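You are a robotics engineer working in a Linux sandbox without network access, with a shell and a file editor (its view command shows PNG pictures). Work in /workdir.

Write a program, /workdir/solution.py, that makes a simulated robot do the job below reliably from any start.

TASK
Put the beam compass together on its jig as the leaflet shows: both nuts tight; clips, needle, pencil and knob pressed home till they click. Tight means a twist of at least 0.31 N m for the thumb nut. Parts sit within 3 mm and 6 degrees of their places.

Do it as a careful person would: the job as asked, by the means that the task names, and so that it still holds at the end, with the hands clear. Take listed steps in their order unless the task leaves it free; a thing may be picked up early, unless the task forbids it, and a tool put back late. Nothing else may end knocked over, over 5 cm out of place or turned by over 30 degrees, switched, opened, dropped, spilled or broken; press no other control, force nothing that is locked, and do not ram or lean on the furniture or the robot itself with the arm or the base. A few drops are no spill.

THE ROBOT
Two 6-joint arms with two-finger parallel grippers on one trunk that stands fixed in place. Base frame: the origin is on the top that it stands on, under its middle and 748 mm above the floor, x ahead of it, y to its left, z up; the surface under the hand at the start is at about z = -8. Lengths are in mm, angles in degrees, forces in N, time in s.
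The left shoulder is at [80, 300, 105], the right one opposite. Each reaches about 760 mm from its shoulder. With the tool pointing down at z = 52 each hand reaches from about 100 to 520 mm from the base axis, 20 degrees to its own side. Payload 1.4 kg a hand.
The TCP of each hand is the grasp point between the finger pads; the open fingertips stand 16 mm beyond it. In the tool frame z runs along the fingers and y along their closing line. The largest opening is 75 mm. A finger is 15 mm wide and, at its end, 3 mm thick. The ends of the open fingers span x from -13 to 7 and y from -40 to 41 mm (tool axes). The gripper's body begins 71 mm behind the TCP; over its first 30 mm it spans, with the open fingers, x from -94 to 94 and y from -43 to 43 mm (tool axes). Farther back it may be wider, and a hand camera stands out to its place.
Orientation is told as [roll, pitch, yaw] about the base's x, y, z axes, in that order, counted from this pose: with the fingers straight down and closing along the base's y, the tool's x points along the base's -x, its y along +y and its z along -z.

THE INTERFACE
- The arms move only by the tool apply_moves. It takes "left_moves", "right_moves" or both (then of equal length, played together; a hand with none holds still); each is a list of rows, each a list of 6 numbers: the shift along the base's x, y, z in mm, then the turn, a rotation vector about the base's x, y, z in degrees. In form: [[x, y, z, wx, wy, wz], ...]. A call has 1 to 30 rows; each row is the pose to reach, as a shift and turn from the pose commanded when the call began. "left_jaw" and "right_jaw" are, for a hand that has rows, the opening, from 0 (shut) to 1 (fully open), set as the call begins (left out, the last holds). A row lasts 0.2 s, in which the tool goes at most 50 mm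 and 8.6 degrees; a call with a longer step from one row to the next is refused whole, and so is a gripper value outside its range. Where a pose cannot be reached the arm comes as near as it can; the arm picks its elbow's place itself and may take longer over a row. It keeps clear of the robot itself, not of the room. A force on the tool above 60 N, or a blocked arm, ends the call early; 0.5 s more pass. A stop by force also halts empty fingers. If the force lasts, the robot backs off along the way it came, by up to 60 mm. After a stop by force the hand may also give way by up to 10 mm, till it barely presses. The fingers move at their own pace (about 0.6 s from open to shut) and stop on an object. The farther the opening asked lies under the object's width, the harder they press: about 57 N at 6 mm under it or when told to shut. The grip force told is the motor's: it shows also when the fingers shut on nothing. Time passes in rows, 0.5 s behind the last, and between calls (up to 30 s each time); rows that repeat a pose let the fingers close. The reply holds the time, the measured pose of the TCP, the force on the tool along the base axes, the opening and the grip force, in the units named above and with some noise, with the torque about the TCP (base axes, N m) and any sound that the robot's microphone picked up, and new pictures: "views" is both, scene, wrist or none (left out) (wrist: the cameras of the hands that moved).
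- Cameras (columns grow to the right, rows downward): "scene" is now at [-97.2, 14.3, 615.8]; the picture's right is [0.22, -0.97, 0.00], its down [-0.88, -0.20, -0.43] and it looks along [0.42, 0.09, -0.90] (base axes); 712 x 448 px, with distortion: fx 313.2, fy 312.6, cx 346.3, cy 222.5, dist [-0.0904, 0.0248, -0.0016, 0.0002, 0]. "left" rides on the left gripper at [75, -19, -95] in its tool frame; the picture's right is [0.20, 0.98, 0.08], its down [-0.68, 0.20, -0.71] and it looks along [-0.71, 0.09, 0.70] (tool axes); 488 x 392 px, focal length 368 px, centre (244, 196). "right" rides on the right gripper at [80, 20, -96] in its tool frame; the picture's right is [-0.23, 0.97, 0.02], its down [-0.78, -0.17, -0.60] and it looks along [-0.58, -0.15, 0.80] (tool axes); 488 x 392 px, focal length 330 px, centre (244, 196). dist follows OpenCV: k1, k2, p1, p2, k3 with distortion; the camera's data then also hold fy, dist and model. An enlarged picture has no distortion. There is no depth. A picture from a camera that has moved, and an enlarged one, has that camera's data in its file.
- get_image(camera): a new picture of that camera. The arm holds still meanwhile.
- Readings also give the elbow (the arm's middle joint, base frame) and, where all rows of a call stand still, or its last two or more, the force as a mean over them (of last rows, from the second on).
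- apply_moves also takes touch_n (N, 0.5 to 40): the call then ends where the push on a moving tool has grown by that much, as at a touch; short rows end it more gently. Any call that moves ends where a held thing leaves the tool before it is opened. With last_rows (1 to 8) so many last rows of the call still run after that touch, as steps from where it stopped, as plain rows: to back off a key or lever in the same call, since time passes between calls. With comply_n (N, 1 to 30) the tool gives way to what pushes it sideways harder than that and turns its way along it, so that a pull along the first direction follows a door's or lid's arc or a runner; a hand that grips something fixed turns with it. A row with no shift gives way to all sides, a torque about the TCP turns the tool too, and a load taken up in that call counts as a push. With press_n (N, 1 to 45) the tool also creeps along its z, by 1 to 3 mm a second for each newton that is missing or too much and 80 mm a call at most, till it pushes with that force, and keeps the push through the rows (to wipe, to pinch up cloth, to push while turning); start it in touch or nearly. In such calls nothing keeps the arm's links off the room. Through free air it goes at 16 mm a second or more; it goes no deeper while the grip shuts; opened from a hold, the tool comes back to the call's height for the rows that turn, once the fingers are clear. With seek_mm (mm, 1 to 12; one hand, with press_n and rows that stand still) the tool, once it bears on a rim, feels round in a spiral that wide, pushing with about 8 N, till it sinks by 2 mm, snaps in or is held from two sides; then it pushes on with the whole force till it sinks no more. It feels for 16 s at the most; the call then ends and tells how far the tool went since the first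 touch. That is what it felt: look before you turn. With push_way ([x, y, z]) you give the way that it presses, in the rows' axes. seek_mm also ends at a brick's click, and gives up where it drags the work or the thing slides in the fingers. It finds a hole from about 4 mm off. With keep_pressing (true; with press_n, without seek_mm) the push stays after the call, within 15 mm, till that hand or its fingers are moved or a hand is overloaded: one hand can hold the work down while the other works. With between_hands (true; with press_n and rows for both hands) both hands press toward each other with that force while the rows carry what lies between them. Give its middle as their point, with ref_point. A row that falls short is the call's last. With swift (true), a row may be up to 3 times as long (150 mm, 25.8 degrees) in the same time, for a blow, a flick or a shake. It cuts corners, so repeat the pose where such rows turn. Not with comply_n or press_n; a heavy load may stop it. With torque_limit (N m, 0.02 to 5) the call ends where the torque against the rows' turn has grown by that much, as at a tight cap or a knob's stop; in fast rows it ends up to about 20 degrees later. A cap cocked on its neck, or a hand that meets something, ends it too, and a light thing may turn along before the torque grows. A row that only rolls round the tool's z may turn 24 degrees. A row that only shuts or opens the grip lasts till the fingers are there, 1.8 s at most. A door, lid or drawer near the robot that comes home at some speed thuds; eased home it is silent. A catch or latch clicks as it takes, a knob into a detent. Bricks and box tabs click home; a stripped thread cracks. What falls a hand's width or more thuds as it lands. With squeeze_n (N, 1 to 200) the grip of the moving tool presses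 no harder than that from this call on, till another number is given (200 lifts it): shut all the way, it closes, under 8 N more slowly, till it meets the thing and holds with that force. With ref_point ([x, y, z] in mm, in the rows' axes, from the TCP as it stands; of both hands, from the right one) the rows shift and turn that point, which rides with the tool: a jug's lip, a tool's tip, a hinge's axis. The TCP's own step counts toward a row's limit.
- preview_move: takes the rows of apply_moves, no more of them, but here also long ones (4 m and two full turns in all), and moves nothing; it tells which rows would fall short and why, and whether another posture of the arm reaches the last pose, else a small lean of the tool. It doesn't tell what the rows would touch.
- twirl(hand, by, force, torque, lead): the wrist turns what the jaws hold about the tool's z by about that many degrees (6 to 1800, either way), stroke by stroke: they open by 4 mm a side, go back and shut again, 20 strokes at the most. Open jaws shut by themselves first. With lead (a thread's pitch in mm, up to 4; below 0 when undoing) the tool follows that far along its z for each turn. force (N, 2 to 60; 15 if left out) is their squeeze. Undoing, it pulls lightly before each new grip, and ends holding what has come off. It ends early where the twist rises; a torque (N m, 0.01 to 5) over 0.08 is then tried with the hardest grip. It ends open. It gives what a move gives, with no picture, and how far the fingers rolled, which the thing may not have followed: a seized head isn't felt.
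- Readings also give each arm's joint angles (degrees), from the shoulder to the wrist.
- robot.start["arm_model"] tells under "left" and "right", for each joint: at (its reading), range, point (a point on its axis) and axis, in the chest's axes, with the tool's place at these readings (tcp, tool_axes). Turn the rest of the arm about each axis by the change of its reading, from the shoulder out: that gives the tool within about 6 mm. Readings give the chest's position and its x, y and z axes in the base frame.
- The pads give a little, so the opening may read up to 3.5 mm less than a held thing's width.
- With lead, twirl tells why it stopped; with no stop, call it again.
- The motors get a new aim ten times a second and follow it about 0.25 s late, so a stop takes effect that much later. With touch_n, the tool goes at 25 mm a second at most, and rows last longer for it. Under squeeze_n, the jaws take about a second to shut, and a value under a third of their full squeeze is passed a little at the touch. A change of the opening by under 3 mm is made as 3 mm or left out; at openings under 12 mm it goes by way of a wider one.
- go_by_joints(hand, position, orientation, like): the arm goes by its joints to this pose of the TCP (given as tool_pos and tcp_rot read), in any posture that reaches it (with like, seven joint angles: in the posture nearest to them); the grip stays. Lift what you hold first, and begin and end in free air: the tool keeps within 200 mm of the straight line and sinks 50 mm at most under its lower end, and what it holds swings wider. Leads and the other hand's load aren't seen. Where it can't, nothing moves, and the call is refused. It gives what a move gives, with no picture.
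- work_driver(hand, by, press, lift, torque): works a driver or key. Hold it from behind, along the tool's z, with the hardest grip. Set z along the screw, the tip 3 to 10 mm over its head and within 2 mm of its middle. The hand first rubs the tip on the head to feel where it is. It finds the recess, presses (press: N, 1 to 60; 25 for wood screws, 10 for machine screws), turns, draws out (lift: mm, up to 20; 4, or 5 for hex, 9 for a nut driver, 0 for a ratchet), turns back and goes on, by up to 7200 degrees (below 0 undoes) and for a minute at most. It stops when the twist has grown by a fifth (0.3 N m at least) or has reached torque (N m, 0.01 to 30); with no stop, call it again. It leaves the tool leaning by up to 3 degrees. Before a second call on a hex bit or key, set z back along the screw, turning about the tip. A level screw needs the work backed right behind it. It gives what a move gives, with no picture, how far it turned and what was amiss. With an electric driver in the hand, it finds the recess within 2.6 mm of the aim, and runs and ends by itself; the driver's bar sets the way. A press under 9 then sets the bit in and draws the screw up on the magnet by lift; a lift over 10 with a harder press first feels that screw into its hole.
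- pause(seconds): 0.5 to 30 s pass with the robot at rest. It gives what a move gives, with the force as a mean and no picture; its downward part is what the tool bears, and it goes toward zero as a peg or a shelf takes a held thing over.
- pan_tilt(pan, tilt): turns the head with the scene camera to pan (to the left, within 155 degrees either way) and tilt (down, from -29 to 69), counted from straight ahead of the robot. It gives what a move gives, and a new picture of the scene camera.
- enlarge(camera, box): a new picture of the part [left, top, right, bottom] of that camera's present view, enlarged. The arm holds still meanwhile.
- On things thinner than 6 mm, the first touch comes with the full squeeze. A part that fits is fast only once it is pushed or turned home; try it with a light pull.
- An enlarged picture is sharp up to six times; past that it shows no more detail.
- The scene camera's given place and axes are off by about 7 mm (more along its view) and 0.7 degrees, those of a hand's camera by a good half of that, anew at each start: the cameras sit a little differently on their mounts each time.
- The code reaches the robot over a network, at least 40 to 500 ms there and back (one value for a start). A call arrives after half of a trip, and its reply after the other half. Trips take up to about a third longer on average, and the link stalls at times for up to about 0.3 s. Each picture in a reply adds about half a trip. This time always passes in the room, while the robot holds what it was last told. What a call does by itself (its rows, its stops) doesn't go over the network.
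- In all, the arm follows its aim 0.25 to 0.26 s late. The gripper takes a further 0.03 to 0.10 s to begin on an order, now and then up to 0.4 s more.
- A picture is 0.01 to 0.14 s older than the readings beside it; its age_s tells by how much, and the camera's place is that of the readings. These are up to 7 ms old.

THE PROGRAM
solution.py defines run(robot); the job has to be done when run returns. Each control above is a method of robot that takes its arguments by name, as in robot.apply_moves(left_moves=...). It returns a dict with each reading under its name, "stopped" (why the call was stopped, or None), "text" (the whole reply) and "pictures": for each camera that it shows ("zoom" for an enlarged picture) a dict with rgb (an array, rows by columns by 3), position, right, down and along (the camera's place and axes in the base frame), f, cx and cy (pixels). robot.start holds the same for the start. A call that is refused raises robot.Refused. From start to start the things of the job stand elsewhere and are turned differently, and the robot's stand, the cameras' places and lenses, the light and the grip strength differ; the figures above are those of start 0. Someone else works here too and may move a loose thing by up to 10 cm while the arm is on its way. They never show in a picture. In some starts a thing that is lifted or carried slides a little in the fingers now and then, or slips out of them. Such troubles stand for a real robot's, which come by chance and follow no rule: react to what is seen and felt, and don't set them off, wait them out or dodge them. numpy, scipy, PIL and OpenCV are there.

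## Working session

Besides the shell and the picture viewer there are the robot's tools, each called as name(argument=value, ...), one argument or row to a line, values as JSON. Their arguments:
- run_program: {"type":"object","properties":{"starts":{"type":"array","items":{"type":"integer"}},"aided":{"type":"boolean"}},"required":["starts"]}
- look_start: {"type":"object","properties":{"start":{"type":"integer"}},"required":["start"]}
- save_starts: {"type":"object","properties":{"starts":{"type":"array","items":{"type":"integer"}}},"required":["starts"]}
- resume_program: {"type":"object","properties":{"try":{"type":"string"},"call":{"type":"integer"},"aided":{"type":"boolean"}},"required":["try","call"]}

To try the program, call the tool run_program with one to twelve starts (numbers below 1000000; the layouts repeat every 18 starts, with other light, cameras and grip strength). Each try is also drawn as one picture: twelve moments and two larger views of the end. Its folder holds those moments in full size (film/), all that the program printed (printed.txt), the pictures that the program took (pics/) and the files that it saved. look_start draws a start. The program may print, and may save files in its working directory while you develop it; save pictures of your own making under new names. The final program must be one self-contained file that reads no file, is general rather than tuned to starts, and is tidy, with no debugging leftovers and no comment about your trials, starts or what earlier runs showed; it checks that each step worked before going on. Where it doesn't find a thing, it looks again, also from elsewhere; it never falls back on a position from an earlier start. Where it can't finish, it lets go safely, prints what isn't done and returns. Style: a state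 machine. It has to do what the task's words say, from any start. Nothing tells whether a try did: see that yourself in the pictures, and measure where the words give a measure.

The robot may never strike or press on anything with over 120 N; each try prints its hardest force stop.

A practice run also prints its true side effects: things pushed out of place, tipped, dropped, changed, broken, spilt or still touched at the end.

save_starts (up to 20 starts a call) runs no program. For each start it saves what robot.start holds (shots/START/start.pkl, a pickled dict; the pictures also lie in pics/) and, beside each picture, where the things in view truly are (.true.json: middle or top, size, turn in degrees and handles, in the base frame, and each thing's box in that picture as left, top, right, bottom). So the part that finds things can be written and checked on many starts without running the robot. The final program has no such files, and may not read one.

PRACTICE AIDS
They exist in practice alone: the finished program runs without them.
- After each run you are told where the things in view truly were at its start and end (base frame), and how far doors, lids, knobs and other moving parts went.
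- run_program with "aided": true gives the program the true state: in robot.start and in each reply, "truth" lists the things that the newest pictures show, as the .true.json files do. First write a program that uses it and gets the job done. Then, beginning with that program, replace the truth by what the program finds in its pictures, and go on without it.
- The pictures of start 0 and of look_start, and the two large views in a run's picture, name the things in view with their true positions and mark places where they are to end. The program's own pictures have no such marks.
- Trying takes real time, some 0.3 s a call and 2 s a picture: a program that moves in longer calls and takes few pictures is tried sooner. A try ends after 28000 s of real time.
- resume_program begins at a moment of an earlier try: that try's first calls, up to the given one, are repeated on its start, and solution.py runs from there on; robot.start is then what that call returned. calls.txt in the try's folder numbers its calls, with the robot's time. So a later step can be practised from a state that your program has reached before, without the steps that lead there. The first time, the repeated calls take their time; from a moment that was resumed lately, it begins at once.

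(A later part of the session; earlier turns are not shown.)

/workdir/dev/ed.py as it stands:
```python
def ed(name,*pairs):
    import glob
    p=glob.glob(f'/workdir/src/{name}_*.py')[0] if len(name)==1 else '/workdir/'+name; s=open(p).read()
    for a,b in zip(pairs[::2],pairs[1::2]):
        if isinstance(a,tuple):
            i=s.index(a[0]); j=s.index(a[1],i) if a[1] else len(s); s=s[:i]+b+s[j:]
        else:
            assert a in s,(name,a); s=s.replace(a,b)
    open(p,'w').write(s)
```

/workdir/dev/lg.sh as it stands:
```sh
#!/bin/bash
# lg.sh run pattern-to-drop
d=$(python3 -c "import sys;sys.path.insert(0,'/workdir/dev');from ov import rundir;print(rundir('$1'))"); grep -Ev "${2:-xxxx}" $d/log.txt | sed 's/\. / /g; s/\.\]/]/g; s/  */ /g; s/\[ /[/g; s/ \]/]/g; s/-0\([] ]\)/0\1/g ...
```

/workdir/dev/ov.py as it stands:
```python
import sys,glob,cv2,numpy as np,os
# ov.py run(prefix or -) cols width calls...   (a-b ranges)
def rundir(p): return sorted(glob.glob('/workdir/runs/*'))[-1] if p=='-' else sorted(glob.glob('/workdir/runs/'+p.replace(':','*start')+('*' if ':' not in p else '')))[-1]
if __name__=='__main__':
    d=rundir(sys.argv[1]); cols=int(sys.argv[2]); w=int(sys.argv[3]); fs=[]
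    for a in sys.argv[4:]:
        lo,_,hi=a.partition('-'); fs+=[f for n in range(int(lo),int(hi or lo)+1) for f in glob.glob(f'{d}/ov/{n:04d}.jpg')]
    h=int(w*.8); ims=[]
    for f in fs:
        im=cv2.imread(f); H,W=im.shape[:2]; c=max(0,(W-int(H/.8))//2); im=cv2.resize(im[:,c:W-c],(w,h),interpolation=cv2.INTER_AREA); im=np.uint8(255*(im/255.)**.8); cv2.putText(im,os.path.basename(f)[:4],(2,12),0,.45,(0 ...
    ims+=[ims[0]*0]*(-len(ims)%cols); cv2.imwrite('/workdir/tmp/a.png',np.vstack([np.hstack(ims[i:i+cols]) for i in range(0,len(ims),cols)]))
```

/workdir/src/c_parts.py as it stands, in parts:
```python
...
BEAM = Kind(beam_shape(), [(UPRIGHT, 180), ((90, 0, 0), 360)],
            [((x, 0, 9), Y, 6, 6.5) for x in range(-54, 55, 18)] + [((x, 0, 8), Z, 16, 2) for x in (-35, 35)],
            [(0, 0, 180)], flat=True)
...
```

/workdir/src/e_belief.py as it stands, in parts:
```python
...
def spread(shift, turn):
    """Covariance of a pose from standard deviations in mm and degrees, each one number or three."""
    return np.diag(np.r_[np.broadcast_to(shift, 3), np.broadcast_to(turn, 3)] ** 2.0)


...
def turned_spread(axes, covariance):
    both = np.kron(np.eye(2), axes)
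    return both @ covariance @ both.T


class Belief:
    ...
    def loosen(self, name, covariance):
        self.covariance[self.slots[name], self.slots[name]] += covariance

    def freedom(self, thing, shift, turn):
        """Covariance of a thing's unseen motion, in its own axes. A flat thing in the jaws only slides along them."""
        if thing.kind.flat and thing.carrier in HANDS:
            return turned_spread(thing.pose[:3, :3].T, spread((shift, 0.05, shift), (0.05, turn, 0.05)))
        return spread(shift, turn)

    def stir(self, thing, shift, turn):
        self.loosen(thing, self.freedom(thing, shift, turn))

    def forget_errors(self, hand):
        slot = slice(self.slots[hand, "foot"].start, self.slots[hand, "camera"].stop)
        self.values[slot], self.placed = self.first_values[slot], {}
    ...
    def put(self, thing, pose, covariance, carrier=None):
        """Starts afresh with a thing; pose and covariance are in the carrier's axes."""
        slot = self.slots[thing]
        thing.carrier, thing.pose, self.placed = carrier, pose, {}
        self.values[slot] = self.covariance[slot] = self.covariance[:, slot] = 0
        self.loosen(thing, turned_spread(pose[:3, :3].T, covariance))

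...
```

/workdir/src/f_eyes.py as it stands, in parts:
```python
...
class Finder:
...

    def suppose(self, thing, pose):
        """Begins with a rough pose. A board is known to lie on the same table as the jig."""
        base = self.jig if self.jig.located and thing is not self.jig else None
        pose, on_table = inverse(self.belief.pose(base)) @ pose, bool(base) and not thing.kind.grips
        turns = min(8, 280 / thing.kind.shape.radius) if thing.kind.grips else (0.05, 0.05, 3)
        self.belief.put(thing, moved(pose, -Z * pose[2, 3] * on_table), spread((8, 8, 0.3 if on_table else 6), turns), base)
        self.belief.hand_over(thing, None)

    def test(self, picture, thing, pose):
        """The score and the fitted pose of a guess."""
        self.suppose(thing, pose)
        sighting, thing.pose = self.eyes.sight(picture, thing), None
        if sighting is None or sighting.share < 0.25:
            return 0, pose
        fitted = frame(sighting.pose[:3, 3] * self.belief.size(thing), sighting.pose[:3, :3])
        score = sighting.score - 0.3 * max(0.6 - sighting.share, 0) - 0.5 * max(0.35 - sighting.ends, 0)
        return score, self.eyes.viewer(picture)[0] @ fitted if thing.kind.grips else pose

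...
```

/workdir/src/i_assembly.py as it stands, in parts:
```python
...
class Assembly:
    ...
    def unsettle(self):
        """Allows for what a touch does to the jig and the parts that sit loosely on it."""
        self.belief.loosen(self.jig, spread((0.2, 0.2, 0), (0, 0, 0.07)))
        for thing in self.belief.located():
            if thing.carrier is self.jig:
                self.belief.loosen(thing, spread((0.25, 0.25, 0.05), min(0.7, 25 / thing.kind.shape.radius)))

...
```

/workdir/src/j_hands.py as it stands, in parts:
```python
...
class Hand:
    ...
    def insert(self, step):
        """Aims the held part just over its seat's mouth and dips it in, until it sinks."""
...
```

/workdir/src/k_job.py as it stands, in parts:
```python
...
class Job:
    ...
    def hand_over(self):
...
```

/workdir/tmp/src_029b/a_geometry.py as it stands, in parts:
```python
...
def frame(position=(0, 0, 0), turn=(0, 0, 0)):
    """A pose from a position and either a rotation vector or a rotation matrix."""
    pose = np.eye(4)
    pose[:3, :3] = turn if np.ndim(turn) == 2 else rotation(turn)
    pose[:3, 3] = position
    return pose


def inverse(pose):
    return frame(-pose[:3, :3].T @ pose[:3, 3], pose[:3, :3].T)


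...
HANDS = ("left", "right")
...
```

run_program(
  starts=[0,1,2,3,4,5,6,7,8,9,10,11],
)

```text
start 0: the program ran to its end; ended at 1359 s after 1021 calls; force stops 0; side effects: none; picture: runs/030_start0/film.png
truly, at the start (base frame, mm): needle head middle [433.0, 241.0, 31.0], turned 9.0 degrees; pencil head middle [418.0, 399.0, 21.0], turned -126.0 degrees; compass beam middle [354.0, -254.0, 19.0], turned 179.0 degrees; pressure pad middle [381.0, 340.0, 14.0], turned -104.0 degrees; pressure pad middle [365.0, 272.0, 14.0], turned -104.0 degrees; thumb nut middle [241.0, 392.0, 0.0], turned -175.0 degrees; end clip middle [209.0, -158.0, 9.0], turned 161.0 degrees; thumb nut middle [218.0, 304.0, 0.0], turned 68.0 degrees; end clip middle [280.0, -139.0, 9.0], turned 130.0 degrees; compass needle middle [232.0, -153.0, 62.0], turned -91.0 degrees; holder pencil middle [235.0, -220.0, 67.0], turned -2.0 degrees; wooden knob middle [407.0, -66.0, 5.0], turned 167.0 degrees; head board middle [378.0, 305.0, 1.0], turned -104.0 degrees; beam board middle [355.0, -204.0, 27.0], turned -91.0 degrees; white t-shirt middle [359.0, -505.0, 32.0], its own corners (two of the hem, then the upper outer ends) [[360.0, -443.0, -2.0], [363.0, -506.0, -2.0], [264.0, -542.0, -2.0], [438.0, -458.0, -2.0]], the middle of its top edge [354.0, -595.0, 0.0], 19% lying open; laundry tray middle [353.0, -504.0, 22.0], turned -91.0 degrees
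truly, at the end (base frame, mm): needle head middle [309.0, 137.0, 80.0], turned -93.0 degrees; pencil head middle [306.0, -20.0, 80.0], turned -93.0 degrees; compass beam middle [322.0, 58.0, 83.0], turned -91.0 degrees; pressure pad middle [324.0, 136.0, 95.0], turned -92.0 degrees; thumb nut middle [324.0, 136.0, 107.0], turned 21.0 degrees; thumb nut middle [320.0, -21.0, 107.0], turned -124.0 degrees; end clip middle [291.0, -159.0, 9.0], turned 143.0 degrees; compass needle middle [241.0, -173.0, 62.0], turned -95.0 degrees; wooden knob middle [407.0, -66.0, 5.0], turned 167.0 degrees; beam board middle [363.0, -228.0, 27.0], turned -93.0 degrees; compass jig middle [306.0, 58.0, 39.0], turned -91.0 degrees; compass leaflet middle [627.0, 42.0, 125.0], turned -90.0 degrees; head board middle [378.0, 305.0, 1.0], turned -104.0 degrees; laundry tray middle [353.0, -504.0, 22.0], turned -91.0 degrees; flag middle [415.0, 586.0, 11.0], its own corners [[385.0, 511.0, -3.0], [357.0, 608.0, -7.0], [363.0, 674.0, -7.0], [510.0, 550.0, -6.0]], 36% lying open
truly, parts that move: light switch rocker turns from -7 (shut) to 7 (open) degrees: 7 at the start, 7 to 7 on the way, 7 at the end
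TAKE: the right hand does not get into place
TAKE: the beam is not where it should be
TAKE: the beam is not where it should be
TAKE: the right hand does not get into place
TAKE: the beam is not where it should be
PLACE: the clip 1 sticks on its way down
PLACE: the clip 1 sticks on its way down
TAKE: the clip 1 is not where it should be
crashed

start 1: the program ran to its end; ended at 560 s after 393 calls; force stops 0; side effects: none; picture: runs/030_start1/film.png
truly, at the start (base frame, mm): needle head middle [521.0, 470.0, 30.0], turned -32.0 degrees; pencil head middle [531.0, 407.0, 30.0], turned 70.0 degrees; compass beam middle [319.0, -102.0, 19.0], turned 173.0 degrees; pressure pad middle [452.0, 521.0, 15.0], turned -115.0 degrees; pressure pad middle [422.0, 457.0, 15.0], turned -115.0 degrees; thumb nut middle [377.0, 569.0, 10.0], turned 13.0 degrees; end clip middle [400.0, 49.0, 1.0], turned -57.0 degrees; thumb nut middle [516.0, 326.0, 1.0], turned -92.0 degrees; end clip middle [256.0, -8.0, 10.0], turned -44.0 degrees; compass needle middle [213.0, 8.0, 61.0], turned -97.0 degrees; holder pencil middle [206.0, -42.0, 66.0], turned -97.0 degrees; wooden knob middle [305.0, 61.0, 6.0], turned 168.0 degrees; white t-shirt middle [276.0, -335.0, 32.0], its own corners (two of the hem, then the upper outer ends) [[291.0, -275.0, -1.0], [280.0, -337.0, -1.0], [175.0, -350.0, -2.0], [363.0, -307.0, -2.0]], the middle of its top edge [251.0, -422.0, 1.0], 19% lying open; laundry tray middle [271.0, -332.0, 20.0], turned -104.0 degrees; beam board middle [325.0, -54.0, 27.0], turned -97.0 degrees; head board middle [443.0, 487.0, 2.0], turned -115.0 degrees
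truly, at the end (base frame, mm): pressure pad middle [452.0, 521.0, 15.0], turned -115.0 degrees; pressure pad middle [382.0, 295.0, 93.0], turned -104.0 degrees; end clip middle [400.0, 49.0, 1.0], turned -57.0 degrees; thumb nut middle [516.0, 326.0, 1.0], turned -92.0 degrees; end clip middle [256.0, -8.0, 10.0], turned -39.0 degrees; compass needle middle [213.0, 8.0, 61.0], turned -97.0 degrees; holder pencil middle [206.0, -42.0, 66.0], turned -97.0 degrees; compass jig middle [348.0, 225.0, 38.0], turned -104.0 degrees; head board middle [443.0, 487.0, 2.0], turned -115.0 degrees
TAKE: the left hand does not get into place
APPROACH: no hand can bring the pad 2 to its place
APPROACH: no hand can bring the pad 2 to its place
APPROACH: no hand can bring the pad 2 to its place
APPROACH: no hand can bring the pad 2 to its place
APPROACH: no hand can bring the pad 2 to its place
APPROACH: no hand can bring the pad 2 to its place
APPROACH: no hand can bring the pad 2 to its place
crashed

start 2: the program ran to its end; ended at 1791 s after 1179 calls; force stops 1, the hardest at 60 N; side effects: none; picture: runs/030_start2/film.png
truly, at the start (base frame, mm): needle head middle [406.0, 161.0, 26.0], turned 63.0 degrees; pencil head middle [336.0, 346.0, 35.0], turned -176.0 degrees; compass beam middle [323.0, -289.0, 24.0], turned 4.0 degrees; pressure pad middle [241.0, 317.0, 19.0], turned -87.0 degrees; pressure pad middle [245.0, 242.0, 19.0], turned -87.0 degrees; thumb nut middle [188.0, 335.0, 14.0], turned 152.0 degrees; end clip middle [394.0, -75.0, 6.0], turned 95.0 degrees; thumb nut middle [290.0, 226.0, 14.0], turned -145.0 degrees; end clip middle [366.0, -201.0, 15.0], turned 179.0 degrees; compass needle middle [200.0, -203.0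, 65.0], turned -86.0 degrees; holder pencil middle [204.0, -253.0, 70.0], turned -86.0 degrees; wooden knob middle [172.0, -155.0, 10.0], turned 160.0 degrees; beam board middle [320.0, -242.0, 31.0], turned -86.0 degrees; head board middle [249.0, 280.0, 7.0], turned -87.0 degrees; white t-shirt middle [356.0, -543.0, 37.0], its own corners (two of the hem, then the upper outer ends) [[353.0, -481.0, 4.0], [360.0, -544.0, 4.0], [264.0, -586.0, 4.0], [432.0, -491.0, 4.0]], the middle of its top edge [356.0, -634.0, 6.0], 19% lying open; flag middle [342.0, 549.0, 17.0], its own corners [[316.0, 472.0, 4.0], [282.0, 567.0, 0.0], [284.0, 633.0, 0.0], [439.0, 520.0, 1.0]], 36% lying open
truly, at the end (base frame, mm): 
VERIFY: the pad 1 does not sit well
INSERT: the right arm did not get there: stopped in row 6 (right hand): the force on the tool passed its limit at 60 N (the readings are from after the stop); the commanded pose is now the measured one
TAKE: the clip 2 is not where it should be
TAKE: the left hand does not get into place
CARRY: the clip 2 is not in the hand as it should be
CARRY: the clip 2 is not in the hand as it should be
INSERT: the clip 2 is not in the hand as it should be
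PLAN: no hand can bring the clip 2 to its place
crashed

start 3: the program ran to its end; ended at 2214 s after 1587 calls; force stops 0; side effects: none; picture: runs/030_start3/film.png
truly, at the start (base frame, mm): needle head middle [461.0, 83.0, 19.0], turned -40.0 degrees; pencil head middle [439.0, 293.0, 29.0], turned 129.0 degrees; compass beam middle [322.0, -164.0, 1.0], turned -7.0 degrees; pressure pad middle [367.0, 302.0, 14.0], turned -95.0 degrees; pressure pad middle [360.0, 227.0, 14.0], turned -95.0 degrees; thumb nut middle [312.0, 348.0, 7.0], turned -162.0 degrees; end clip middle [393.0, -231.0, 8.0], turned -156.0 degrees; thumb nut middle [427.0, 235.0, 9.0], turned 1.0 degrees; end clip middle [198.0, -269.0, -1.0], turned 166.0 degrees; compass needle middle [246.0, -219.0, 57.0], turned 10.0 degrees; holder pencil middle [251.0, -267.0, 62.0], turned -83.0 degrees; wooden knob middle [426.0, -120.0, 4.0], turned -23.0 degrees; head board middle [369.0, 264.0, 1.0], turned -95.0 degrees; beam board middle [364.0, -250.0, 24.0], turned -83.0 degrees; flag middle [479.0, 524.0, 11.0], its own corners [[442.0, 452.0, -3.0], [423.0, 552.0, -7.0], [436.0, 616.0, -7.0], [570.0, 480.0, -6.0]], 36% lying open; white t-shirt middle [321.0, -557.0, 31.0], its own corners (two of the hem, then the upper outer ends) [[328.0, -495.0, -2.0], [325.0, -558.0, -2.0], [223.0, -585.0, -3.0], [404.0, -518.0, -3.0]], the middle of its top edge [307.0, -646.0, 0.0], 19% lying open
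truly, at the end (base frame, mm): needle head middle [327.0, 88.0, 73.0], turned -90.0 degrees; pencil head middle [326.0, -58.0, 73.0], turned -90.0 degrees; compass beam middle [340.0, 15.0, 76.0], turned -90.0 degrees; pressure pad middle [340.0, 87.0, 87.0], turned -93.0 degrees; thumb nut middle [340.0, 87.0, 98.0], turned 122.0 degrees; end clip middle [339.0, -93.0, 80.0], turned -90.0 degrees; thumb nut middle [339.0, -58.0, 98.0], turned -160.0 degrees; end clip middle [341.0, 123.0, 80.0], turned 89.0 degrees; compass needle middle [311.0, 88.0, 70.0], turned 36.0 degrees; holder pencil middle [310.0, -57.0, 74.0], turned -95.0 degrees; wooden knob middle [311.0, 88.0, 125.0], turned -53.0 degrees; white t-shirt middle [320.0, -560.0, 31.0], its own corners (two of the hem, then the upper outer ends) [[327.0, -499.0, -2.0], [324.0, -562.0, -2.0], [222.0, -587.0, -3.0], [403.0, -522.0, -3.0]], the middle of its top edge [305.0, -650.0, 0.0], 19% lying open; beam board middle [370.0, -250.0, 24.0], turned -83.0 degrees; head board middle [369.0, 264.0, 1.0], turned -95.0 degrees; laundry tray middle [314.0, -560.0, 18.0], turned -97.0 degrees; flag middle [479.0, 524.0, 11.0], its own corners [[442.0, 452.0, -3.0], [423.0, 552.0, -7.0], [436.0, 616.0, -7.0], [570.0, 480.0, -6.0]], 36% lying open
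APPROACH: the needle head is not where it was
TAKE: the left arm did not get there: out of reach
APPROACH: the left arm did not get there: out of reach
TAKE: the clip 1 is not where it should be
RECOVER: the left arm did not get there: out of reach
TAKE: the right arm did not get there: out of reach
TAKE: the right hand does not get into place
PLACE: the clip 2 sticks on its way down
The compass is assembled.

start 4: the program ran to its end; ended at 2407 s after 1259 calls; force stops 0; side effects: none; picture: runs/030_start4/film.png
truly, at the start (base frame, mm): needle head middle [384.0, 251.0, 28.0], turned -109.0 degrees; pencil head middle [375.0, 362.0, 22.0], turned 38.0 degrees; compass beam middle [397.0, -273.0, 16.0], turned -175.0 degrees; pressure pad middle [326.0, 314.0, 13.0], turned -97.0 degrees; pressure pad middle [317.0, 239.0, 13.0], turned -97.0 degrees; thumb nut middle [232.0, 307.0, 8.0], turned -66.0 degrees; end clip middle [403.0, -214.0, 8.0], turned -130.0 degrees; thumb nut middle [267.0, 236.0, 8.0], turned 115.0 degrees; end clip middle [418.0, -116.0, -1.0], turned 45.0 degrees; compass needle middle [277.0, -192.0, 56.0], turned -85.0 degrees; holder pencil middle [281.0, -239.0, 61.0], turned -85.0 degrees; wooden knob middle [457.0, -90.0, 3.0], turned 17.0 degrees; head board middle [327.0, 276.0, 1.0], turned -97.0 degrees; beam board middle [394.0, -227.0, 24.0], turned -85.0 degrees; white t-shirt middle [433.0, -517.0, 31.0], its own corners (two of the hem, then the upper outer ends) [[426.0, -456.0, -2.0], [437.0, -518.0, -2.0], [344.0, -567.0, -3.0], [505.0, -460.0, -3.0]], the middle of its top edge [440.0, -608.0, -1.0], 19% lying open; laundry tray middle [427.0, -517.0, 19.0], turned -84.0 degrees
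truly, at the end (base frame, mm): needle head middle [299.0, 105.0, 73.0], turned -84.0 degrees; pencil head middle [316.0, -39.0, 73.0], turned -84.0 degrees; compass beam middle [321.0, 35.0, 75.0], turned -84.0 degrees; pressure pad middle [312.0, 107.0, 86.0], turned -86.0 degrees; thumb nut middle [312.0, 106.0, 97.0], turned -9.0 degrees; end clip middle [333.0, -73.0, 79.0], turned -83.0 degrees; thumb nut middle [328.0, -37.0, 97.0], turned -163.0 degrees; end clip middle [308.0, 142.0, 79.0], turned 96.0 degrees; compass needle middle [283.0, 103.0, 69.0], turned -41.0 degrees; holder pencil middle [300.0, -41.0, 74.0], turned -95.0 degrees; wooden knob middle [283.0, 103.0, 124.0], turned -44.0 degrees; head board middle [327.0, 276.0, 1.0], turned -97.0 degrees; white t-shirt middle [433.0, -517.0, 31.0], its own corners (two of the hem, then the upper outer ends) [[426.0, -456.0, -2.0], [437.0, -518.0, -2.0], [344.0, -567.0, -3.0], [505.0, -460.0, -3.0]], the middle of its top edge [440.0, -608.0, -1.0], 19% lying open; flag middle [343.0, 572.0, 11.0], its own corners [[323.0, 493.0, -3.0], [282.0, 586.0, -7.0], [280.0, 651.0, -7.0], [442.0, 549.0, -6.0]], 36% lying open; beam board middle [393.0, -227.0, 24.0], turned -85.0 degrees; laundry tray middle [427.0, -517.0, 19.0], turned -84.0 degrees
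PRESS: the left hand does not get into place
PLACE: the needle sticks on its way down
PLACE: the needle sticks on its way down
The compass is assembled.

start 5: the program ran to its end; ended at 1304 s after 1543 calls; force stops 0; side effects: none; picture: runs/030_start5/film.png
truly, at the start (base frame, mm): needle head middle [381.0, 98.0, 17.0], turned 63.0 degrees; pencil head middle [382.0, 242.0, 26.0], turned 178.0 degrees; compass beam middle [318.0, -308.0, 15.0], turned -179.0 degrees; pressure pad middle [311.0, 290.0, 11.0], turned -101.0 degrees; pressure pad middle [296.0, 211.0, 11.0], turned -101.0 degrees; thumb nut middle [282.0, 318.0, 6.0], turned 155.0 degrees; end clip middle [303.0, -171.0, -2.0], turned -100.0 degrees; thumb nut middle [376.0, 163.0, 6.0], turned -86.0 degrees; end clip middle [164.0, -259.0, -2.0], turned 66.0 degrees; compass needle middle [189.0, -213.0, 52.0], turned 79.0 degrees; holder pencil middle [215.0, -278.0, 59.0], turned 94.0 degrees; wooden knob middle [354.0, -204.0, 11.0], turned 128.0 degrees; head board middle [310.0, 249.0, -1.0], turned -101.0 degrees; beam board middle [317.0, -262.0, 22.0], turned -89.0 degrees; flag middle [382.0, 530.0, 9.0], its own corners [[350.0, 455.0, -5.0], [324.0, 553.0, -8.0], [332.0, 618.0, -8.0], [476.0, 492.0, -7.0]], 36% lying open; white t-shirt middle [302.0, -560.0, 30.0], its own corners (two of the hem, then the upper outer ends) [[305.0, -498.0, -4.0], [306.0, -561.0, -4.0], [206.0, -595.0, -4.0], [382.0, -515.0, -4.0]], the middle of its top edge [295.0, -650.0, -2.0], 19% lying open
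truly, at the end (base frame, mm): needle head middle [266.0, 76.0, 71.0], turned -94.0 degrees; pencil head middle [259.0, -68.0, 71.0], turned -95.0 degrees; compass beam middle [276.0, 3.0, 73.0], turned -93.0 degrees; end clip middle [318.0, -170.0, -2.0], turned -87.0 degrees; thumb nut middle [279.0, 75.0, 95.0], turned 37.0 degrees; end clip middle [136.0, -260.0, -2.0], turned 95.0 degrees; compass needle middle [241.0, -146.0, -3.0], turned 85.0 degrees; holder pencil middle [249.0, -261.0, 5.0], turned 103.0 degrees; wooden knob middle [356.0, -200.0, 11.0], turned 127.0 degrees; beam board middle [319.0, -254.0, 22.0], turned -92.0 degrees; white t-shirt middle [302.0, -560.0, 30.0], its own corners (two of the hem, then the upper outer ends) [[305.0, -498.0, -4.0], [306.0, -561.0, -4.0], [207.0, -595.0, -4.0], [382.0, -515.0, -4.0]], the middle of its top edge [295.0, -650.0, -2.0], 19% lying open; head board middle [310.0, 249.0, -1.0], turned -101.0 degrees; laundry tray middle [296.0, -559.0, 18.0], turned -93.0 degrees
TAKE: the clip 1 is not where it should be
TAKE: the left arm did not get there: out of reach
TAKE: the left arm did not get there: out of reach
APPROACH: the left arm did not get there: out of reach
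APPROACH: the right arm has no free way
APPROACH: the right arm has no free way
APPROACH: the right arm has no free way
APPROACH: the right arm has no free way
crashed

start 6: the program ran to its end; ended at 2097 s after 1482 calls; force stops 0; side effects: the hand isn't clear of beam bar; picture: runs/030_start6/film.png
truly, at the start (base frame, mm): needle head middle [438.0, 146.0, 22.0], turned -17.0 degrees; pencil head middle [500.0, 343.0, 24.0], turned 51.0 degrees; compass beam middle [293.0, -270.0, 19.0], turned -1.0 degrees; pressure pad middle [366.0, 350.0, 15.0], turned 66.0 degrees; pressure pad middle [357.0, 277.0, 15.0], turned -100.0 degrees; thumb nut middle [292.0, 382.0, 10.0], turned -119.0 degrees; end clip middle [306.0, -166.0, 10.0], turned 81.0 degrees; thumb nut middle [274.0, 271.0, 10.0], turned 43.0 degrees; end clip middle [380.0, -89.0, 0.0], turned -93.0 degrees; compass needle middle [171.0, -169.0, 63.0], turned -91.0 degrees; holder pencil middle [170.0, -221.0, 68.0], turned -91.0 degrees; wooden knob middle [366.0, -235.0, 15.0], turned 37.0 degrees; head board middle [370.0, 316.0, 2.0], turned -100.0 degrees; beam board middle [294.0, -219.0, 27.0], turned -91.0 degrees; white t-shirt middle [255.0, -507.0, 32.0], its own corners (two of the hem, then the upper outer ends) [[266.0, -446.0, -2.0], [259.0, -509.0, -2.0], [156.0, -529.0, -2.0], [341.0, -474.0, -2.0]], the middle of its top edge [235.0, -596.0, 0.0], 19% lying open; compass jig middle [293.0, 56.0, 39.0], turned -101.0 degrees
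truly, at the end (base frame, mm): needle head middle [306.0, 135.0, 80.0], turned -101.0 degrees; pencil head middle [277.0, -20.0, 80.0], turned -101.0 degrees; compass beam middle [305.0, 55.0, 85.0], turned 80.0 degrees; pressure pad middle [289.0, -23.0, 97.0], turned 79.0 degrees; pressure pad middle [317.0, 132.0, 97.0], turned -103.0 degrees; thumb nut middle [287.0, -22.0, 108.0], turned -97.0 degrees; end clip middle [283.0, -60.0, 89.0], turned -101.0 degrees; thumb nut middle [315.0, 133.0, 108.0], turned 69.0 degrees; end clip middle [326.0, 171.0, 89.0], turned -101.0 degrees; compass needle middle [289.0, 138.0, 74.0], turned -4.0 degrees; wooden knob middle [364.0, -239.0, 15.0], turned 126.0 degrees; compass jig middle [294.0, 57.0, 39.0], turned -100.0 degrees; head board middle [370.0, 316.0, 2.0], turned -100.0 degrees; beam board middle [294.0, -224.0, 27.0], turned -92.0 degrees; compass leaflet middle [590.0, 73.0, 126.0], turned -102.0 degrees
PLACE: the beam sticks on its way down
PLACE: the pad 1 sticks on its way down
PLACE: the pad 2 sticks on its way down
PLACE: the pad 2 sticks on its way down
PRESS: the needle did not click
TAKE: the needle is not where it should be
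PRESS: the left arm did not get there: out of reach
PRESS: the needle is not where it should be
crashed

start 7: the program ran to its end; ended at 1797 s after 1455 calls; force stops 0; side effects: beam clip is still touched; picture: runs/030_start7/film.png
truly, at the start (base frame, mm): needle head middle [402.0, 92.0, 21.0], turned -32.0 degrees; pencil head middle [331.0, 249.0, 30.0], turned 162.0 degrees; compass beam middle [447.0, -411.0, 19.0], turned 7.0 degrees; pressure pad middle [270.0, 178.0, 15.0], turned -64.0 degrees; pressure pad middle [302.0, 110.0, 15.0], turned -64.0 degrees; thumb nut middle [230.0, 123.0, 11.0], turned 1.0 degrees; end clip middle [362.0, -316.0, 10.0], turned -129.0 degrees; thumb nut middle [341.0, 108.0, 11.0], turned 62.0 degrees; end clip middle [457.0, -251.0, 2.0], turned 172.0 degrees; compass needle middle [326.0, -322.0, 58.0], turned 62.0 degrees; holder pencil middle [331.0, -383.0, 63.0], turned -83.0 degrees; wooden knob middle [373.0, -280.0, 7.0], turned 161.0 degrees; beam board middle [442.0, -366.0, 26.0], turned -83.0 degrees; flag middle [298.0, 414.0, 14.0], its own corners [[287.0, 334.0, 0.0], [236.0, 421.0, -4.0], [226.0, 486.0, -4.0], [399.0, 403.0, -3.0]], 36% lying open; head board middle [292.0, 147.0, 3.0], turned -64.0 degrees; compass jig middle [323.0, -125.0, 37.0], turned -77.0 degrees
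truly, at the end (base frame, mm): compass beam middle [340.0, -123.0, 77.0], turned 101.0 degrees; end clip middle [355.0, 161.0, 29.0], turned -27.0 degrees; end clip middle [457.0, -251.0, 2.0], turned 172.0 degrees; compass needle middle [326.0, -322.0, 58.0], turned 62.0 degrees; holder pencil middle [331.0, -383.0, 63.0], turned -83.0 degrees; wooden knob middle [373.0, -280.0, 7.0], turned 161.0 degrees; head board middle [292.0, 147.0, 3.0], turned -64.0 degrees; compass jig middle [326.0, -125.0, 37.0], turned -78.0 degrees; compass leaflet middle [620.0, -30.0, 128.0], turned -79.0 degrees; beam board middle [442.0, -366.0, 26.0], turned -83.0 degrees
truly, parts that move: light switch rocker turns from -7 (shut) to 7 (open) degrees: 7 at the start, 7 to 7 on the way, 7 at the end
INSERT: the clip 1 does not enter
INSERT: the clip 1 does not enter
PLAN: no hand can bring the clip 1 to its place
PLAN: no hand can bring the clip 1 to its place
PLAN: no hand can bring the clip 1 to its place
PLAN: no hand can bring the clip 1 to its place
SET_DOWN: the clip 1 was set down too often
APPROACH: the clip 1 is not where it was
crashed

start 8: the program ran to its end; ended at 2305 s after 1785 calls; force stops 0; side effects: beam clip is still touched; picture: runs/030_start8/film.png
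truly, at the start (base frame, mm): needle head middle [390.0, 140.0, 25.0], turned -4.0 degrees; pencil head middle [376.0, 296.0, 34.0], turned 99.0 degrees; compass beam middle [401.0, -313.0, 22.0], turned -164.0 degrees; pressure pad middle [267.0, 327.0, 17.0], turned -82.0 degrees; pressure pad middle [278.0, 255.0, 17.0], turned -82.0 degrees; thumb nut middle [194.0, 339.0, 12.0], turned -81.0 degrees; end clip middle [444.0, -269.0, 13.0], turned 77.0 degrees; thumb nut middle [180.0, 118.0, 4.0], turned 36.0 degrees; end clip middle [235.0, -138.0, 4.0], turned 166.0 degrees; compass needle middle [254.0, -254.0, 66.0], turned -74.0 degrees; holder pencil middle [269.0, -304.0, 71.0], turned -74.0 degrees; wooden knob middle [415.0, -64.0, 8.0], turned 3.0 degrees; beam board middle [386.0, -265.0, 30.0], turned -74.0 degrees; head board middle [278.0, 292.0, 5.0], turned -82.0 degrees; white t-shirt middle [461.0, -513.0, 35.0], its own corners (two of the hem, then the upper outer ends) [[450.0, -452.0, 1.0], [465.0, -513.0, 1.0], [376.0, -568.0, 1.0], [529.0, -451.0, 1.0]], the middle of its top edge [474.0, -603.0, 3.0], 19% lying open; laundry tray middle [455.0, -513.0, 22.0], turned -80.0 degrees
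truly, at the end (base frame, mm): needle head middle [282.0, 104.0, 84.0], turned -80.0 degrees; pencil head middle [311.0, -51.0, 84.0], turned -80.0 degrees; compass beam middle [310.0, 30.0, 87.0], turned -79.0 degrees; pressure pad middle [325.0, -48.0, 99.0], turned 99.0 degrees; end clip middle [332.0, -86.0, 108.0], turned -80.0 degrees; thumb nut middle [325.0, -48.0, 111.0], turned 40.0 degrees; end clip middle [289.0, 146.0, 91.0], turned 100.0 degrees; wooden knob middle [415.0, -64.0, 8.0], turned 3.0 degrees; compass jig middle [295.0, 26.0, 42.0], turned -80.0 degrees; beam board middle [387.0, -272.0, 30.0], turned -76.0 degrees; compass leaflet middle [611.0, 41.0, 129.0], turned -81.0 degrees; head board middle [278.0, 292.0, 5.0], turned -82.0 degrees; laundry tray middle [455.0, -513.0, 22.0], turned -80.0 degrees
truly, parts that move: light switch rocker turns from -7 (shut) to 7 (open) degrees: 7 at the start, 7 to 7 on the way, 7 at the end
PLACE: the clip 1 sticks on its way down
PLACE: the clip 1 sticks on its way down
TAKE: the left hand does not get into place
INSERT: the clip 1 does not enter
INSERT: the clip 1 does not enter
TAKE: the clip 1 is not where it should be
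TAKE: the right hand does not get into place
TAKE: the right hand does not get into place
crashed

start 9: the program ran to its end; ended at 849 s after 691 calls; force stops 0; side effects: none; picture: runs/030_start9/film.png
truly, at the start (base frame, mm): needle head middle [479.0, 407.0, 21.0], turned -134.0 degrees; pencil head middle [511.0, 609.0, 30.0], turned 129.0 degrees; compass beam middle [313.0, 2.0, 19.0], turned 169.0 degrees; pressure pad middle [409.0, 629.0, 16.0], turned -103.0 degrees; pressure pad middle [393.0, 559.0, 16.0], turned -103.0 degrees; thumb nut middle [325.0, 631.0, 11.0], turned 23.0 degrees; end clip middle [323.0, 38.0, 10.0], turned 132.0 degrees; thumb nut middle [335.0, 520.0, 2.0], turned -40.0 degrees; end clip middle [396.0, 47.0, 10.0], turned 36.0 degrees; compass needle middle [236.0, 115.0, 58.0], turned -154.0 degrees; holder pencil middle [213.0, 65.0, 63.0], turned 43.0 degrees; wooden knob middle [412.0, 205.0, 7.0], turned -157.0 degrees; white t-shirt middle [294.0, -238.0, 34.0], its own corners (two of the hem, then the upper outer ends) [[307.0, -178.0, 1.0], [298.0, -240.0, 1.0], [194.0, -257.0, 1.0], [380.0, -207.0, 1.0]], the middle of its top edge [272.0, -326.0, 3.0], 19% lying open; laundry tray middle [289.0, -236.0, 25.0], turned -102.0 degrees; head board middle [407.0, 592.0, 4.0], turned -103.0 degrees; compass jig middle [344.0, 324.0, 37.0], turned -102.0 degrees
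truly, at the end (base frame, mm): needle head middle [360.0, 393.0, 74.0], turned -104.0 degrees; thumb nut middle [325.0, 631.0, 11.0], turned 23.0 degrees; thumb nut middle [373.0, 391.0, 98.0], turned 142.0 degrees; wooden knob middle [412.0, 205.0, 7.0], turned -157.0 degrees; compass jig middle [344.0, 324.0, 37.0], turned -102.0 degrees; head board middle [407.0, 592.0, 4.0], turned -103.0 degrees; compass leaflet middle [642.0, 241.0, 128.0], turned -97.0 degrees
APPROACH: no hand can bring the nut 2 to its place
APPROACH: no hand can bring the nut 2 to its place
APPROACH: no hand can bring the nut 2 to its place
APPROACH: no hand can bring the nut 2 to its place
APPROACH: no hand can bring the nut 2 to its place
APPROACH: no hand can bring the nut 2 to its place
APPROACH: no hand can bring the nut 2 to its place
APPROACH: no hand can bring the nut 2 to its place
crashed

start 10: the program ran to its end; ended at 634 s after 470 calls; force stops 0; side effects: none; picture: runs/030_start10/film.png
truly, at the start (base frame, mm): needle head middle [366.0, 181.0, 16.0], turned 109.0 degrees; pencil head middle [336.0, 416.0, 25.0], turned -133.0 degrees; compass beam middle [293.0, -145.0, 6.0], turned 6.0 degrees; pressure pad middle [254.0, 369.0, 11.0], turned -81.0 degrees; pressure pad middle [266.0, 290.0, 11.0], turned 88.0 degrees; thumb nut middle [208.0, 344.0, 6.0], turned 125.0 degrees; end clip middle [277.0, -245.0, 5.0], turned 104.0 degrees; thumb nut middle [327.0, 272.0, 6.0], turned 81.0 degrees; end clip middle [230.0, -199.0, -3.0], turned 84.0 degrees; compass needle middle [266.0, -186.0, 49.0], turned 72.0 degrees; holder pencil middle [279.0, -216.0, 57.0], turned -100.0 degrees; wooden knob middle [395.0, -37.0, 1.0], turned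 36.0 degrees; beam board middle [375.0, -203.0, 20.0], turned -84.0 degrees; head board middle [265.0, 330.0, -1.0], turned -81.0 degrees; white t-shirt middle [437.0, -474.0, 29.0], its own corners (two of the hem, then the upper outer ends) [[427.0, -412.0, -4.0], [441.0, -474.0, -4.0], [350.0, -527.0, -4.0], [506.0, -414.0, -4.0]], the middle of its top edge [447.0, -564.0, -2.0], 19% lying open; laundry tray middle [431.0, -474.0, 20.0], turned -81.0 degrees
truly, at the end (base frame, mm): needle head middle [277.0, 140.0, 68.0], turned -81.0 degrees; compass beam middle [300.0, 73.0, 70.0], turned 99.0 degrees; pressure pad middle [254.0, 369.0, 11.0], turned -81.0 degrees; pressure pad middle [252.0, 288.0, 6.0], turned 91.0 degrees; thumb nut middle [208.0, 344.0, 6.0], turned 125.0 degrees; thumb nut middle [327.0, 272.0, 6.0], turned 81.0 degrees; end clip middle [230.0, -199.0, -3.0], turned 84.0 degrees; compass needle middle [266.0, -186.0, 49.0], turned 72.0 degrees; holder pencil middle [280.0, -216.0, 57.0], turned -100.0 degrees; wooden knob middle [393.0, -34.0, 1.0], turned 89.0 degrees; white t-shirt middle [437.0, -474.0, 29.0], its own corners (two of the hem, then the upper outer ends) [[427.0, -412.0, -4.0], [441.0, -474.0, -4.0], [350.0, -527.0, -4.0], [506.0, -414.0, -4.0]], the middle of its top edge [447.0, -564.0, -2.0], 19% lying open; head board middle [265.0, 330.0, -1.0], turned -81.0 degrees; laundry tray middle [431.0, -474.0, 20.0], turned -81.0 degrees; beam board middle [375.0, -203.0, 20.0], turned -84.0 degrees
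PLACE: the beam sticks on its way down
PLACE: the beam sticks on its way down
PLACE: the pad 1 sticks on its way down
PLACE: the pad 1 sticks on its way down
APPROACH: no hand can bring the pad 1 to its place
APPROACH: no hand can bring the pad 1 to its place
APPROACH: no hand can bring the pad 1 to its place
APPROACH: no hand can bring the pad 1 to its place
crashed

start 11: the program ran to its end; ended at 666 s after 446 calls; force stops 0; side effects: beam pencil is still touched; picture: runs/030_start11/film.png
truly, at the start (base frame, mm): needle head middle [405.0, 287.0, 37.0], turned -81.0 degrees; pencil head middle [362.0, 369.0, 37.0], turned -135.0 degrees; compass beam middle [292.0, -288.0, 26.0], turned 171.0 degrees; pressure pad middle [324.0, 338.0, 20.0], turned -88.0 degrees; pressure pad middle [326.0, 262.0, 20.0], turned -88.0 degrees; thumb nut middle [249.0, 319.0, 15.0], turned 144.0 degrees; end clip middle [365.0, -136.0, 7.0], turned -21.0 degrees; thumb nut middle [401.0, 106.0, 7.0], turned 110.0 degrees; end clip middle [172.0, -122.0, 10.0], turned 83.0 degrees; compass needle middle [184.0, -171.0, 70.0], turned -99.0 degrees; holder pencil middle [176.0, -223.0, 75.0], turned -99.0 degrees; wooden knob middle [314.0, -178.0, 22.0], turned 21.0 degrees; head board middle [331.0, 300.0, 8.0], turned -88.0 degrees; beam board middle [300.0, -238.0, 34.0], turned -99.0 degrees; flag middle [441.0, 538.0, 18.0], its own corners [[403.0, 467.0, 4.0], [386.0, 567.0, 0.0], [400.0, 631.0, 0.0], [532.0, 492.0, 1.0]], 36% lying open; white t-shirt middle [261.0, -539.0, 38.0], its own corners (two of the hem, then the upper outer ends) [[269.0, -478.0, 5.0], [265.0, -541.0, 5.0], [162.0, -565.0, 4.0], [345.0, -502.0, 4.0]], the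 middle of its top edge [245.0, -629.0, 7.0], 19% lying open
truly, at the end (base frame, mm): compass beam middle [307.0, -341.0, 30.0], turned 163.0 degrees; end clip middle [365.0, -136.0, 7.0], turned -21.0 degrees; thumb nut middle [401.0, 106.0, 7.0], turned 110.0 degrees; wooden knob middle [314.0, -153.0, 11.0], turned -140.0 degrees; beam board middle [319.0, -287.0, 34.0], turned -105.0 degrees; white t-shirt middle [261.0, -539.0, 38.0], its own corners (two of the hem, then the upper outer ends) [[269.0, -478.0, 5.0], [265.0, -541.0, 5.0], [162.0, -565.0, 4.0], [345.0, -502.0, 4.0]], the middle of its top edge [245.0, -629.0, 7.0], 19% lying open; laundry tray middle [255.0, -537.0, 26.0], turned -98.0 degrees; head board middle [331.0, 300.0, 8.0], turned -88.0 degrees; compass jig middle [272.0, 26.0, 46.0], turned -98.0 degrees; compass leaflet middle [589.0, -40.0, 132.0], turned -96.0 degrees
TAKE: the beam is not where it should be
TAKE: the right hand does not get into place
TAKE: the beam is not where it should be
TAKE: the right hand does not get into place
TAKE: the beam is not where it should be
RECOVER: the right arm did not get there: stopped in row 4 (right hand): the held thing left the tool; the commanded pose is now the measured one
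RECOVER: the right arm did not get there: stopped in row 4 (right hand): the held thing left the tool; the commanded pose is now the measured one
TAKE: the right hand does not get into place
crashed
```

```bash
cd /workdir && dev/lg.sh 030:11 'nudge|photo|CHECKP|push|exam|dip| wind' 130 | awk '/PLAN beam/{f=1} f' | head -32
```

```text
202 305s PLAN beam right insert cost 4.2 open 26 lean 23/22 cpu 0.3
204 305s PLAN beam right insert cost 5.9 open 26 lean 16/15 cpu 0.1
207 311s see right beam board True [0.78 e0.79 c1.00 sh0.27 su2] d 1.3mm 0.2deg
207 311s see right pencil None d 0.0mm 0.0deg
208 311s see right beam True [0.74 e0.80 c1.00 sh0.52 su20] d 0.6mm 1.5deg
210 315s see right beam True [0.59 e0.64 c0.83 sh0.58 su2] [0.76 e0.84 c1.00 sh0.59 su27] d 3.9mm 7.9deg
210 315s miss [-0.27 0.49 1.72 7.87 -0.6 -2.19] F [0.4 -1.2 0.6]
212 319s see right beam True [0.62 e0.66 c0.88 sh0.58 su2] [0.75 e0.81 c1.00 sh0.59 su21] d 4.9mm 7.0deg
212 319s miss [-1.06 0.3 3.9 7.42 -0.66 -1.91] F [-1.6 -1.8 -1.2]
214 323s see right beam True [0.60 e0.65 c0.86 sh0.58 su5] [0.71 e0.75 c1.00 sh0.44 su12] d 6.2mm 4.6deg
214 323s miss [3.29 -3.52 6.81 5.03 1.84 -0.22] F [-0.5 -2.4 0.1]
216 327s see right beam True [0.70 e0.73 c1.00 sh0.43 su9] d 3.5mm 2.2deg
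216 327s miss [-0.1 -2.48 2.18 2.57 -0.01 -0.5] F [-1.5 -1.4 -0.7]
218 329s see right beam True [0.72 e0.73 c1.00 sh0.44 su6] d 2.6mm 1.8deg
218 329s miss [-0.98 -0.67 1.36 2.13 -0.19 -0.42] F [-3.5 -3.6 -0.8]
220 331s see right beam True [0.68 e0.72 c1.00 sh0.43 su11] d 3.1mm 1.4deg
220 331s miss [-2.15 -1.85 1.39 1.82 0.04 -0.28] F [-2.4 -1.6 0.2]
220 331s aim 6 1.2
222 335s see right beam True [0.63 e0.68 c1.00 sh0.41 su17] [0.66 e0.68 c1.00 sh0.44 su6] d 2.7mm 0.7deg
222 335s miss [4 -1.38 6.71 0.9 0.99 0.04] F [0.7 1.2 5]
224 338s see right beam True [0.67 e0.71 c1.00 sh0.40 su11] d 1.5mm 0.7deg
224 338s miss [3.45 -1.73 7.25 1.22 1.07 -0.45] F [-3.6 0.8 5]
226 340s see right beam True [0.11 e0.31 c0.66 sh0.41 su51] [0.69 e0.71 c1.00 sh0.39 su6] d 6.8mm 1.7deg
226 340s miss [1.4 -2.16 7.97 1.14 0.56 0.26] F [-2.7 -0.7 4.6]
228 342s see right beam True [0.11 e0.14 c0.55 sh0.37 su2] [0.64 e0.75 c1.00 sh0.63 su38] d 13.3mm 10.6deg
228 342s miss [1.32 -5.97 11.91 9.27 1.41 -1.18] F [-3 0.4 7]
230 347s see right beam False [0.09 e0.12 c0.49 sh0.58 su1] [0.49 e0.75 c1.00 sh0.62 su89] d 0.0mm 0.0deg
230 347s TROUBLE take the beam is not where it should be
236 358s see scene jig True [0.85 e0.89 c0.89 sh0.83 su1] d 0.0mm 0.0deg
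237 358s see scene beam True [0.66 e0.75 c0.70 sh0.98 su0] [0.66 e0.75 c0.70 sh0.98 su0] d 0.5mm 0.1deg
242 366s see right beam board None [0.19 e0.24 c0.93 sh0.19 su14] [0.50 e0.54 c0.95 sh0.17 su10] d 0.0mm 0.0deg
242 366s see right pencil None d 0.0mm 0.0deg
```

```bash
cd /workdir && python3 dev/ov.py 030:11 3 420 208 210 212 216 222 228
```

```text
(no output)
```

View /workdir/tmp/a.png

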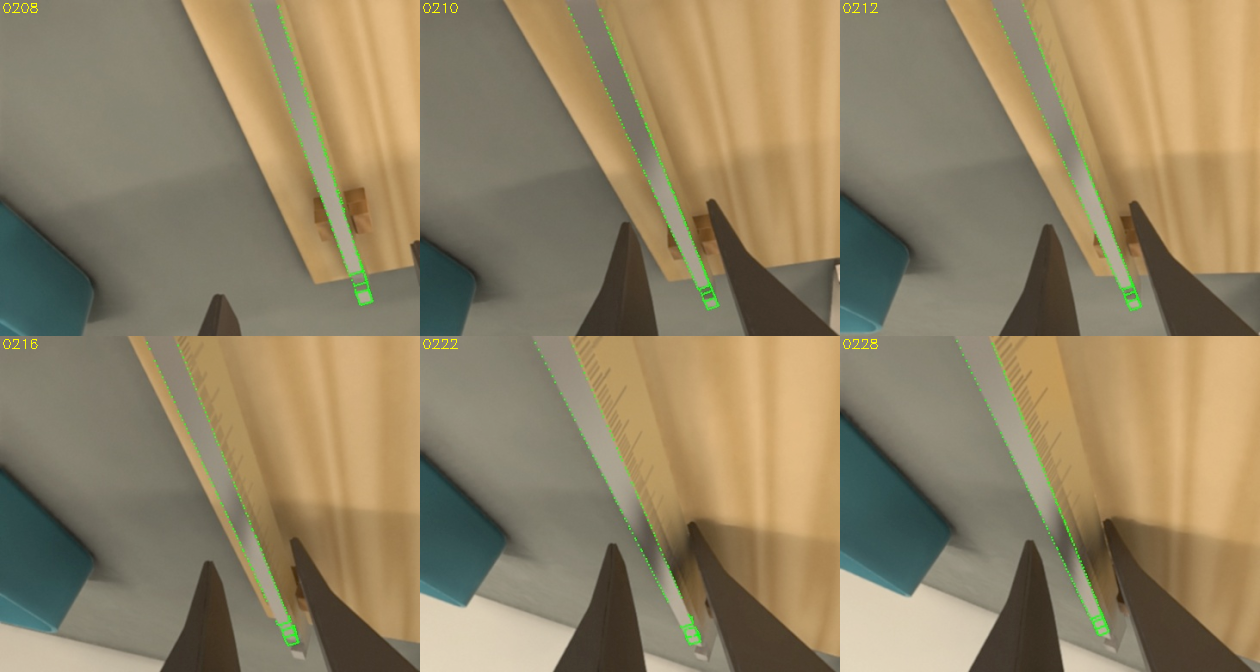

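```bash
cd /workdir && cat > tmp/e1.py <<'E'
import sys; sys.path.insert(0,'/workdir/dev')
from ed import ed
ed('e',('    def freedom','    def stir'),'''    def freedom(self, thing, shift, turn):
        """Covariance of a thing's unseen motion, in its own axes.

        One that rests hardly tilts, and a flat one in the jaws only slides along them."""
        if thing.carrier not in HANDS:
            return turned_spread(self.pose(thing)[:3, :3].T, spread(shift, (0.2 * turn, 0.2 * turn, turn)))
        if thing.kind.flat:
            return turned_spread(thing.pose[:3, :3].T, spread((shift, 0.05, shift), (0.05, turn, 0.05)))
        return spread(shift, turn)

''')
ed('f',('    def suppose','    def test'),'''    def suppose(self, thing, pose):
        """Begins with a rough pose. A board lies on the same table as the jig, and the beam on one of its faces."""
        base = self.jig if self.jig.located and thing is not self.jig else None
        pose, doubt = inverse(self.belief.pose(base)) @ pose, spread((8, 8, 6), min(8, 280 / thing.kind.shape.radius))
        if thing.kind is BEAM:
            roll = math.degrees(math.atan2(pose[2, 1], pose[2, 2]))
            pose = pose @ frame(8 * Z, X * (90 * round(roll / 90) - roll)) @ frame(-8 * Z)
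            doubt = turned_spread(pose[:3, :3], spread(8, (0.4, 2, 2)))
        elif not thing.kind.grips:
            pose[2, 3] *= base is None
            doubt = spread((8, 8, 0.3 if base else 6), (0.05, 0.05, 3))
        self.belief.put(thing, pose, doubt, base)
        self.belief.hand_over(thing, None)

''')
ed('i',"self.belief.loosen(thing, spread((0.25, 0.25, 0.05), min(0.7, 25 / thing.kind.shape.radius)))","self.belief.stir(thing, (0.25, 0.25, 0.05), min(0.7, 25 / thing.kind.shape.radius))")
E
python3 tmp/e1.py; for s in 0 3 4 6 8 10; do echo "== $s"; dev/lg.sh 030:$s 'nudge|photo|CHECKP|push|exam| wind|see|miss|aim' 100 | grep -B2 -A0 'sticks' | grep -v '^--' | cut -d' ' -f1,3- | paste - - - | sed 's/TROUBLE.*//' | head -4; done; echo; for s in 2 3 4 6 8; do dev/lg.sh 030:$s | grep -E ' PLACE (clip|needle \[|pencil \[|knob)' | cut -d' ' -f4- | tr '\n' ';'; echo; done
```

```text
== 0
884 dip 9.8 6.3 [0.4 1.6 3.5]	885 INSERT clip 1 [0.3 -0.3 8.4 -1.5 -2 0.2]	891 
904 dip 10.7 7.8 [-3.2 -1 3.6]	905 INSERT clip 1 [0.2 -0.1 8.2 -2.8 -0.9 0.3]	911 
== 3
1188 dip 10.1 8.5 [-2.4 2.5 1.6]	1189 INSERT clip 2 [0 -0.5 5.9 -1.2 0.9 0.4]	1195 
== 4
895 dip 8.7 5.0 [-1.7 -4.7 -1.8]	896 INSERT needle [1.8 -0.9 48.5 -0.8 -0.4 0]	902 
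916 dip 9.4 7.6 [-2.3 -4.7 -2.6]	917 INSERT needle [1.4 0.2 46.9 -1.1 -1.3 0]	924 
== 6
270 dip 9.8 9.7 [-2.9 -3.7 -1.6]	271 INSERT beam [0.4 -0.1 29.4 -0.2 -1.4 0]	277 
341 dip 8.9 7.3 [-1.6 1.3 -0.3]	342 INSERT pad 1 [0 0.8 13.7 -2.5 0.3 -1.1]	348 
413 dip 8.1 4.7 [-1.1 1.9 1.3]	414 INSERT pad 2 [-0.5 0.4 15.5 -1.2 1 0.2]	420 
436 dip 9.9 6.8 [-1.2 2.9 1.4]	437 INSERT pad 2 [0 0.3 15.3 -1 1.3 -0.6]	443 
== 8
617 dip 9.1 6.6 [-0.3 -2.2 2.7]	618 INSERT clip 1 [0.1 -0.2 7.3 -2.1 -0.9 -0.2]	624 
641 dip 8.8 6.3 [-1.2 0.5 1.9]	642 INSERT clip 1 [0 -0.5 7.1 -1.4 -0.3 -0.1]	648 
== 10
223 dip 11.5 11.9 [-2.1 -4.4 -2.1]	224 INSERT beam [-0.9 0.1 25.2 -0.4 -0.7 0.2]	230 
250 dip 5.7 1.5 [-0.3 -0.8 0.4]	251 INSERT beam [0.2 -0.2 29.3 -0.4 -0.5 -0.1]	257 
376 dip 9.4 5.9 [-1.9 2.1 2.7]	377 INSERT pad 1 [0.1 0.2 13.6 -2 1.4 -0.5]	383 
395 dip 11.2 8.0 [-3.1 1.4 2.3]	396 INSERT pad 1 [-0.3 -0.1 13.6 -1.5 1.1 0.1]	402 

clip 1 [1.3 -0.2 3.9 0.1 -0.2 -0.3];clip 2 [0.1 0 2.6 0 0.2 0];
clip 1 [0.5 0 2.2 0.1 0 -0.1];clip 2 [0.2 0.4 5.3 -0.4 0.4 0];needle [-0.2 -0.3 6.1 0.1 0.3 0];pencil [-0.1 0.4 4.8 0.5 0 0];knob [0.3 0.6 2.4 0.1 -0.3 0];
clip 1 [0.5 -0.1 2.3 0 0.1 -0.2];clip 2 [-0.1 0.5 4.4 0.1 -0.1 0.1];needle [-0.2 1 3 0 -0.3 0];pencil [-0.3 -1.2 3.2 -0.5 0 0];knob [-0.3 -0.6 2.4 0.3 -0.1 0];
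clip 1 [0.9 0 2.5 0 -0.1 -0.4];clip 2 [-0.3 0.3 4.1 -0.1 0.2 0];needle [-0.6 1.7 6.2 0.5 0.3 0];needle [0.4 1.3 2.9 0.4 -0.2 0];needle [-0.6 2.3 6.1 0.7 0.2 0];
clip 1 [0.2 -0.1 3.3 0.1 -0.2 -0.2];
```

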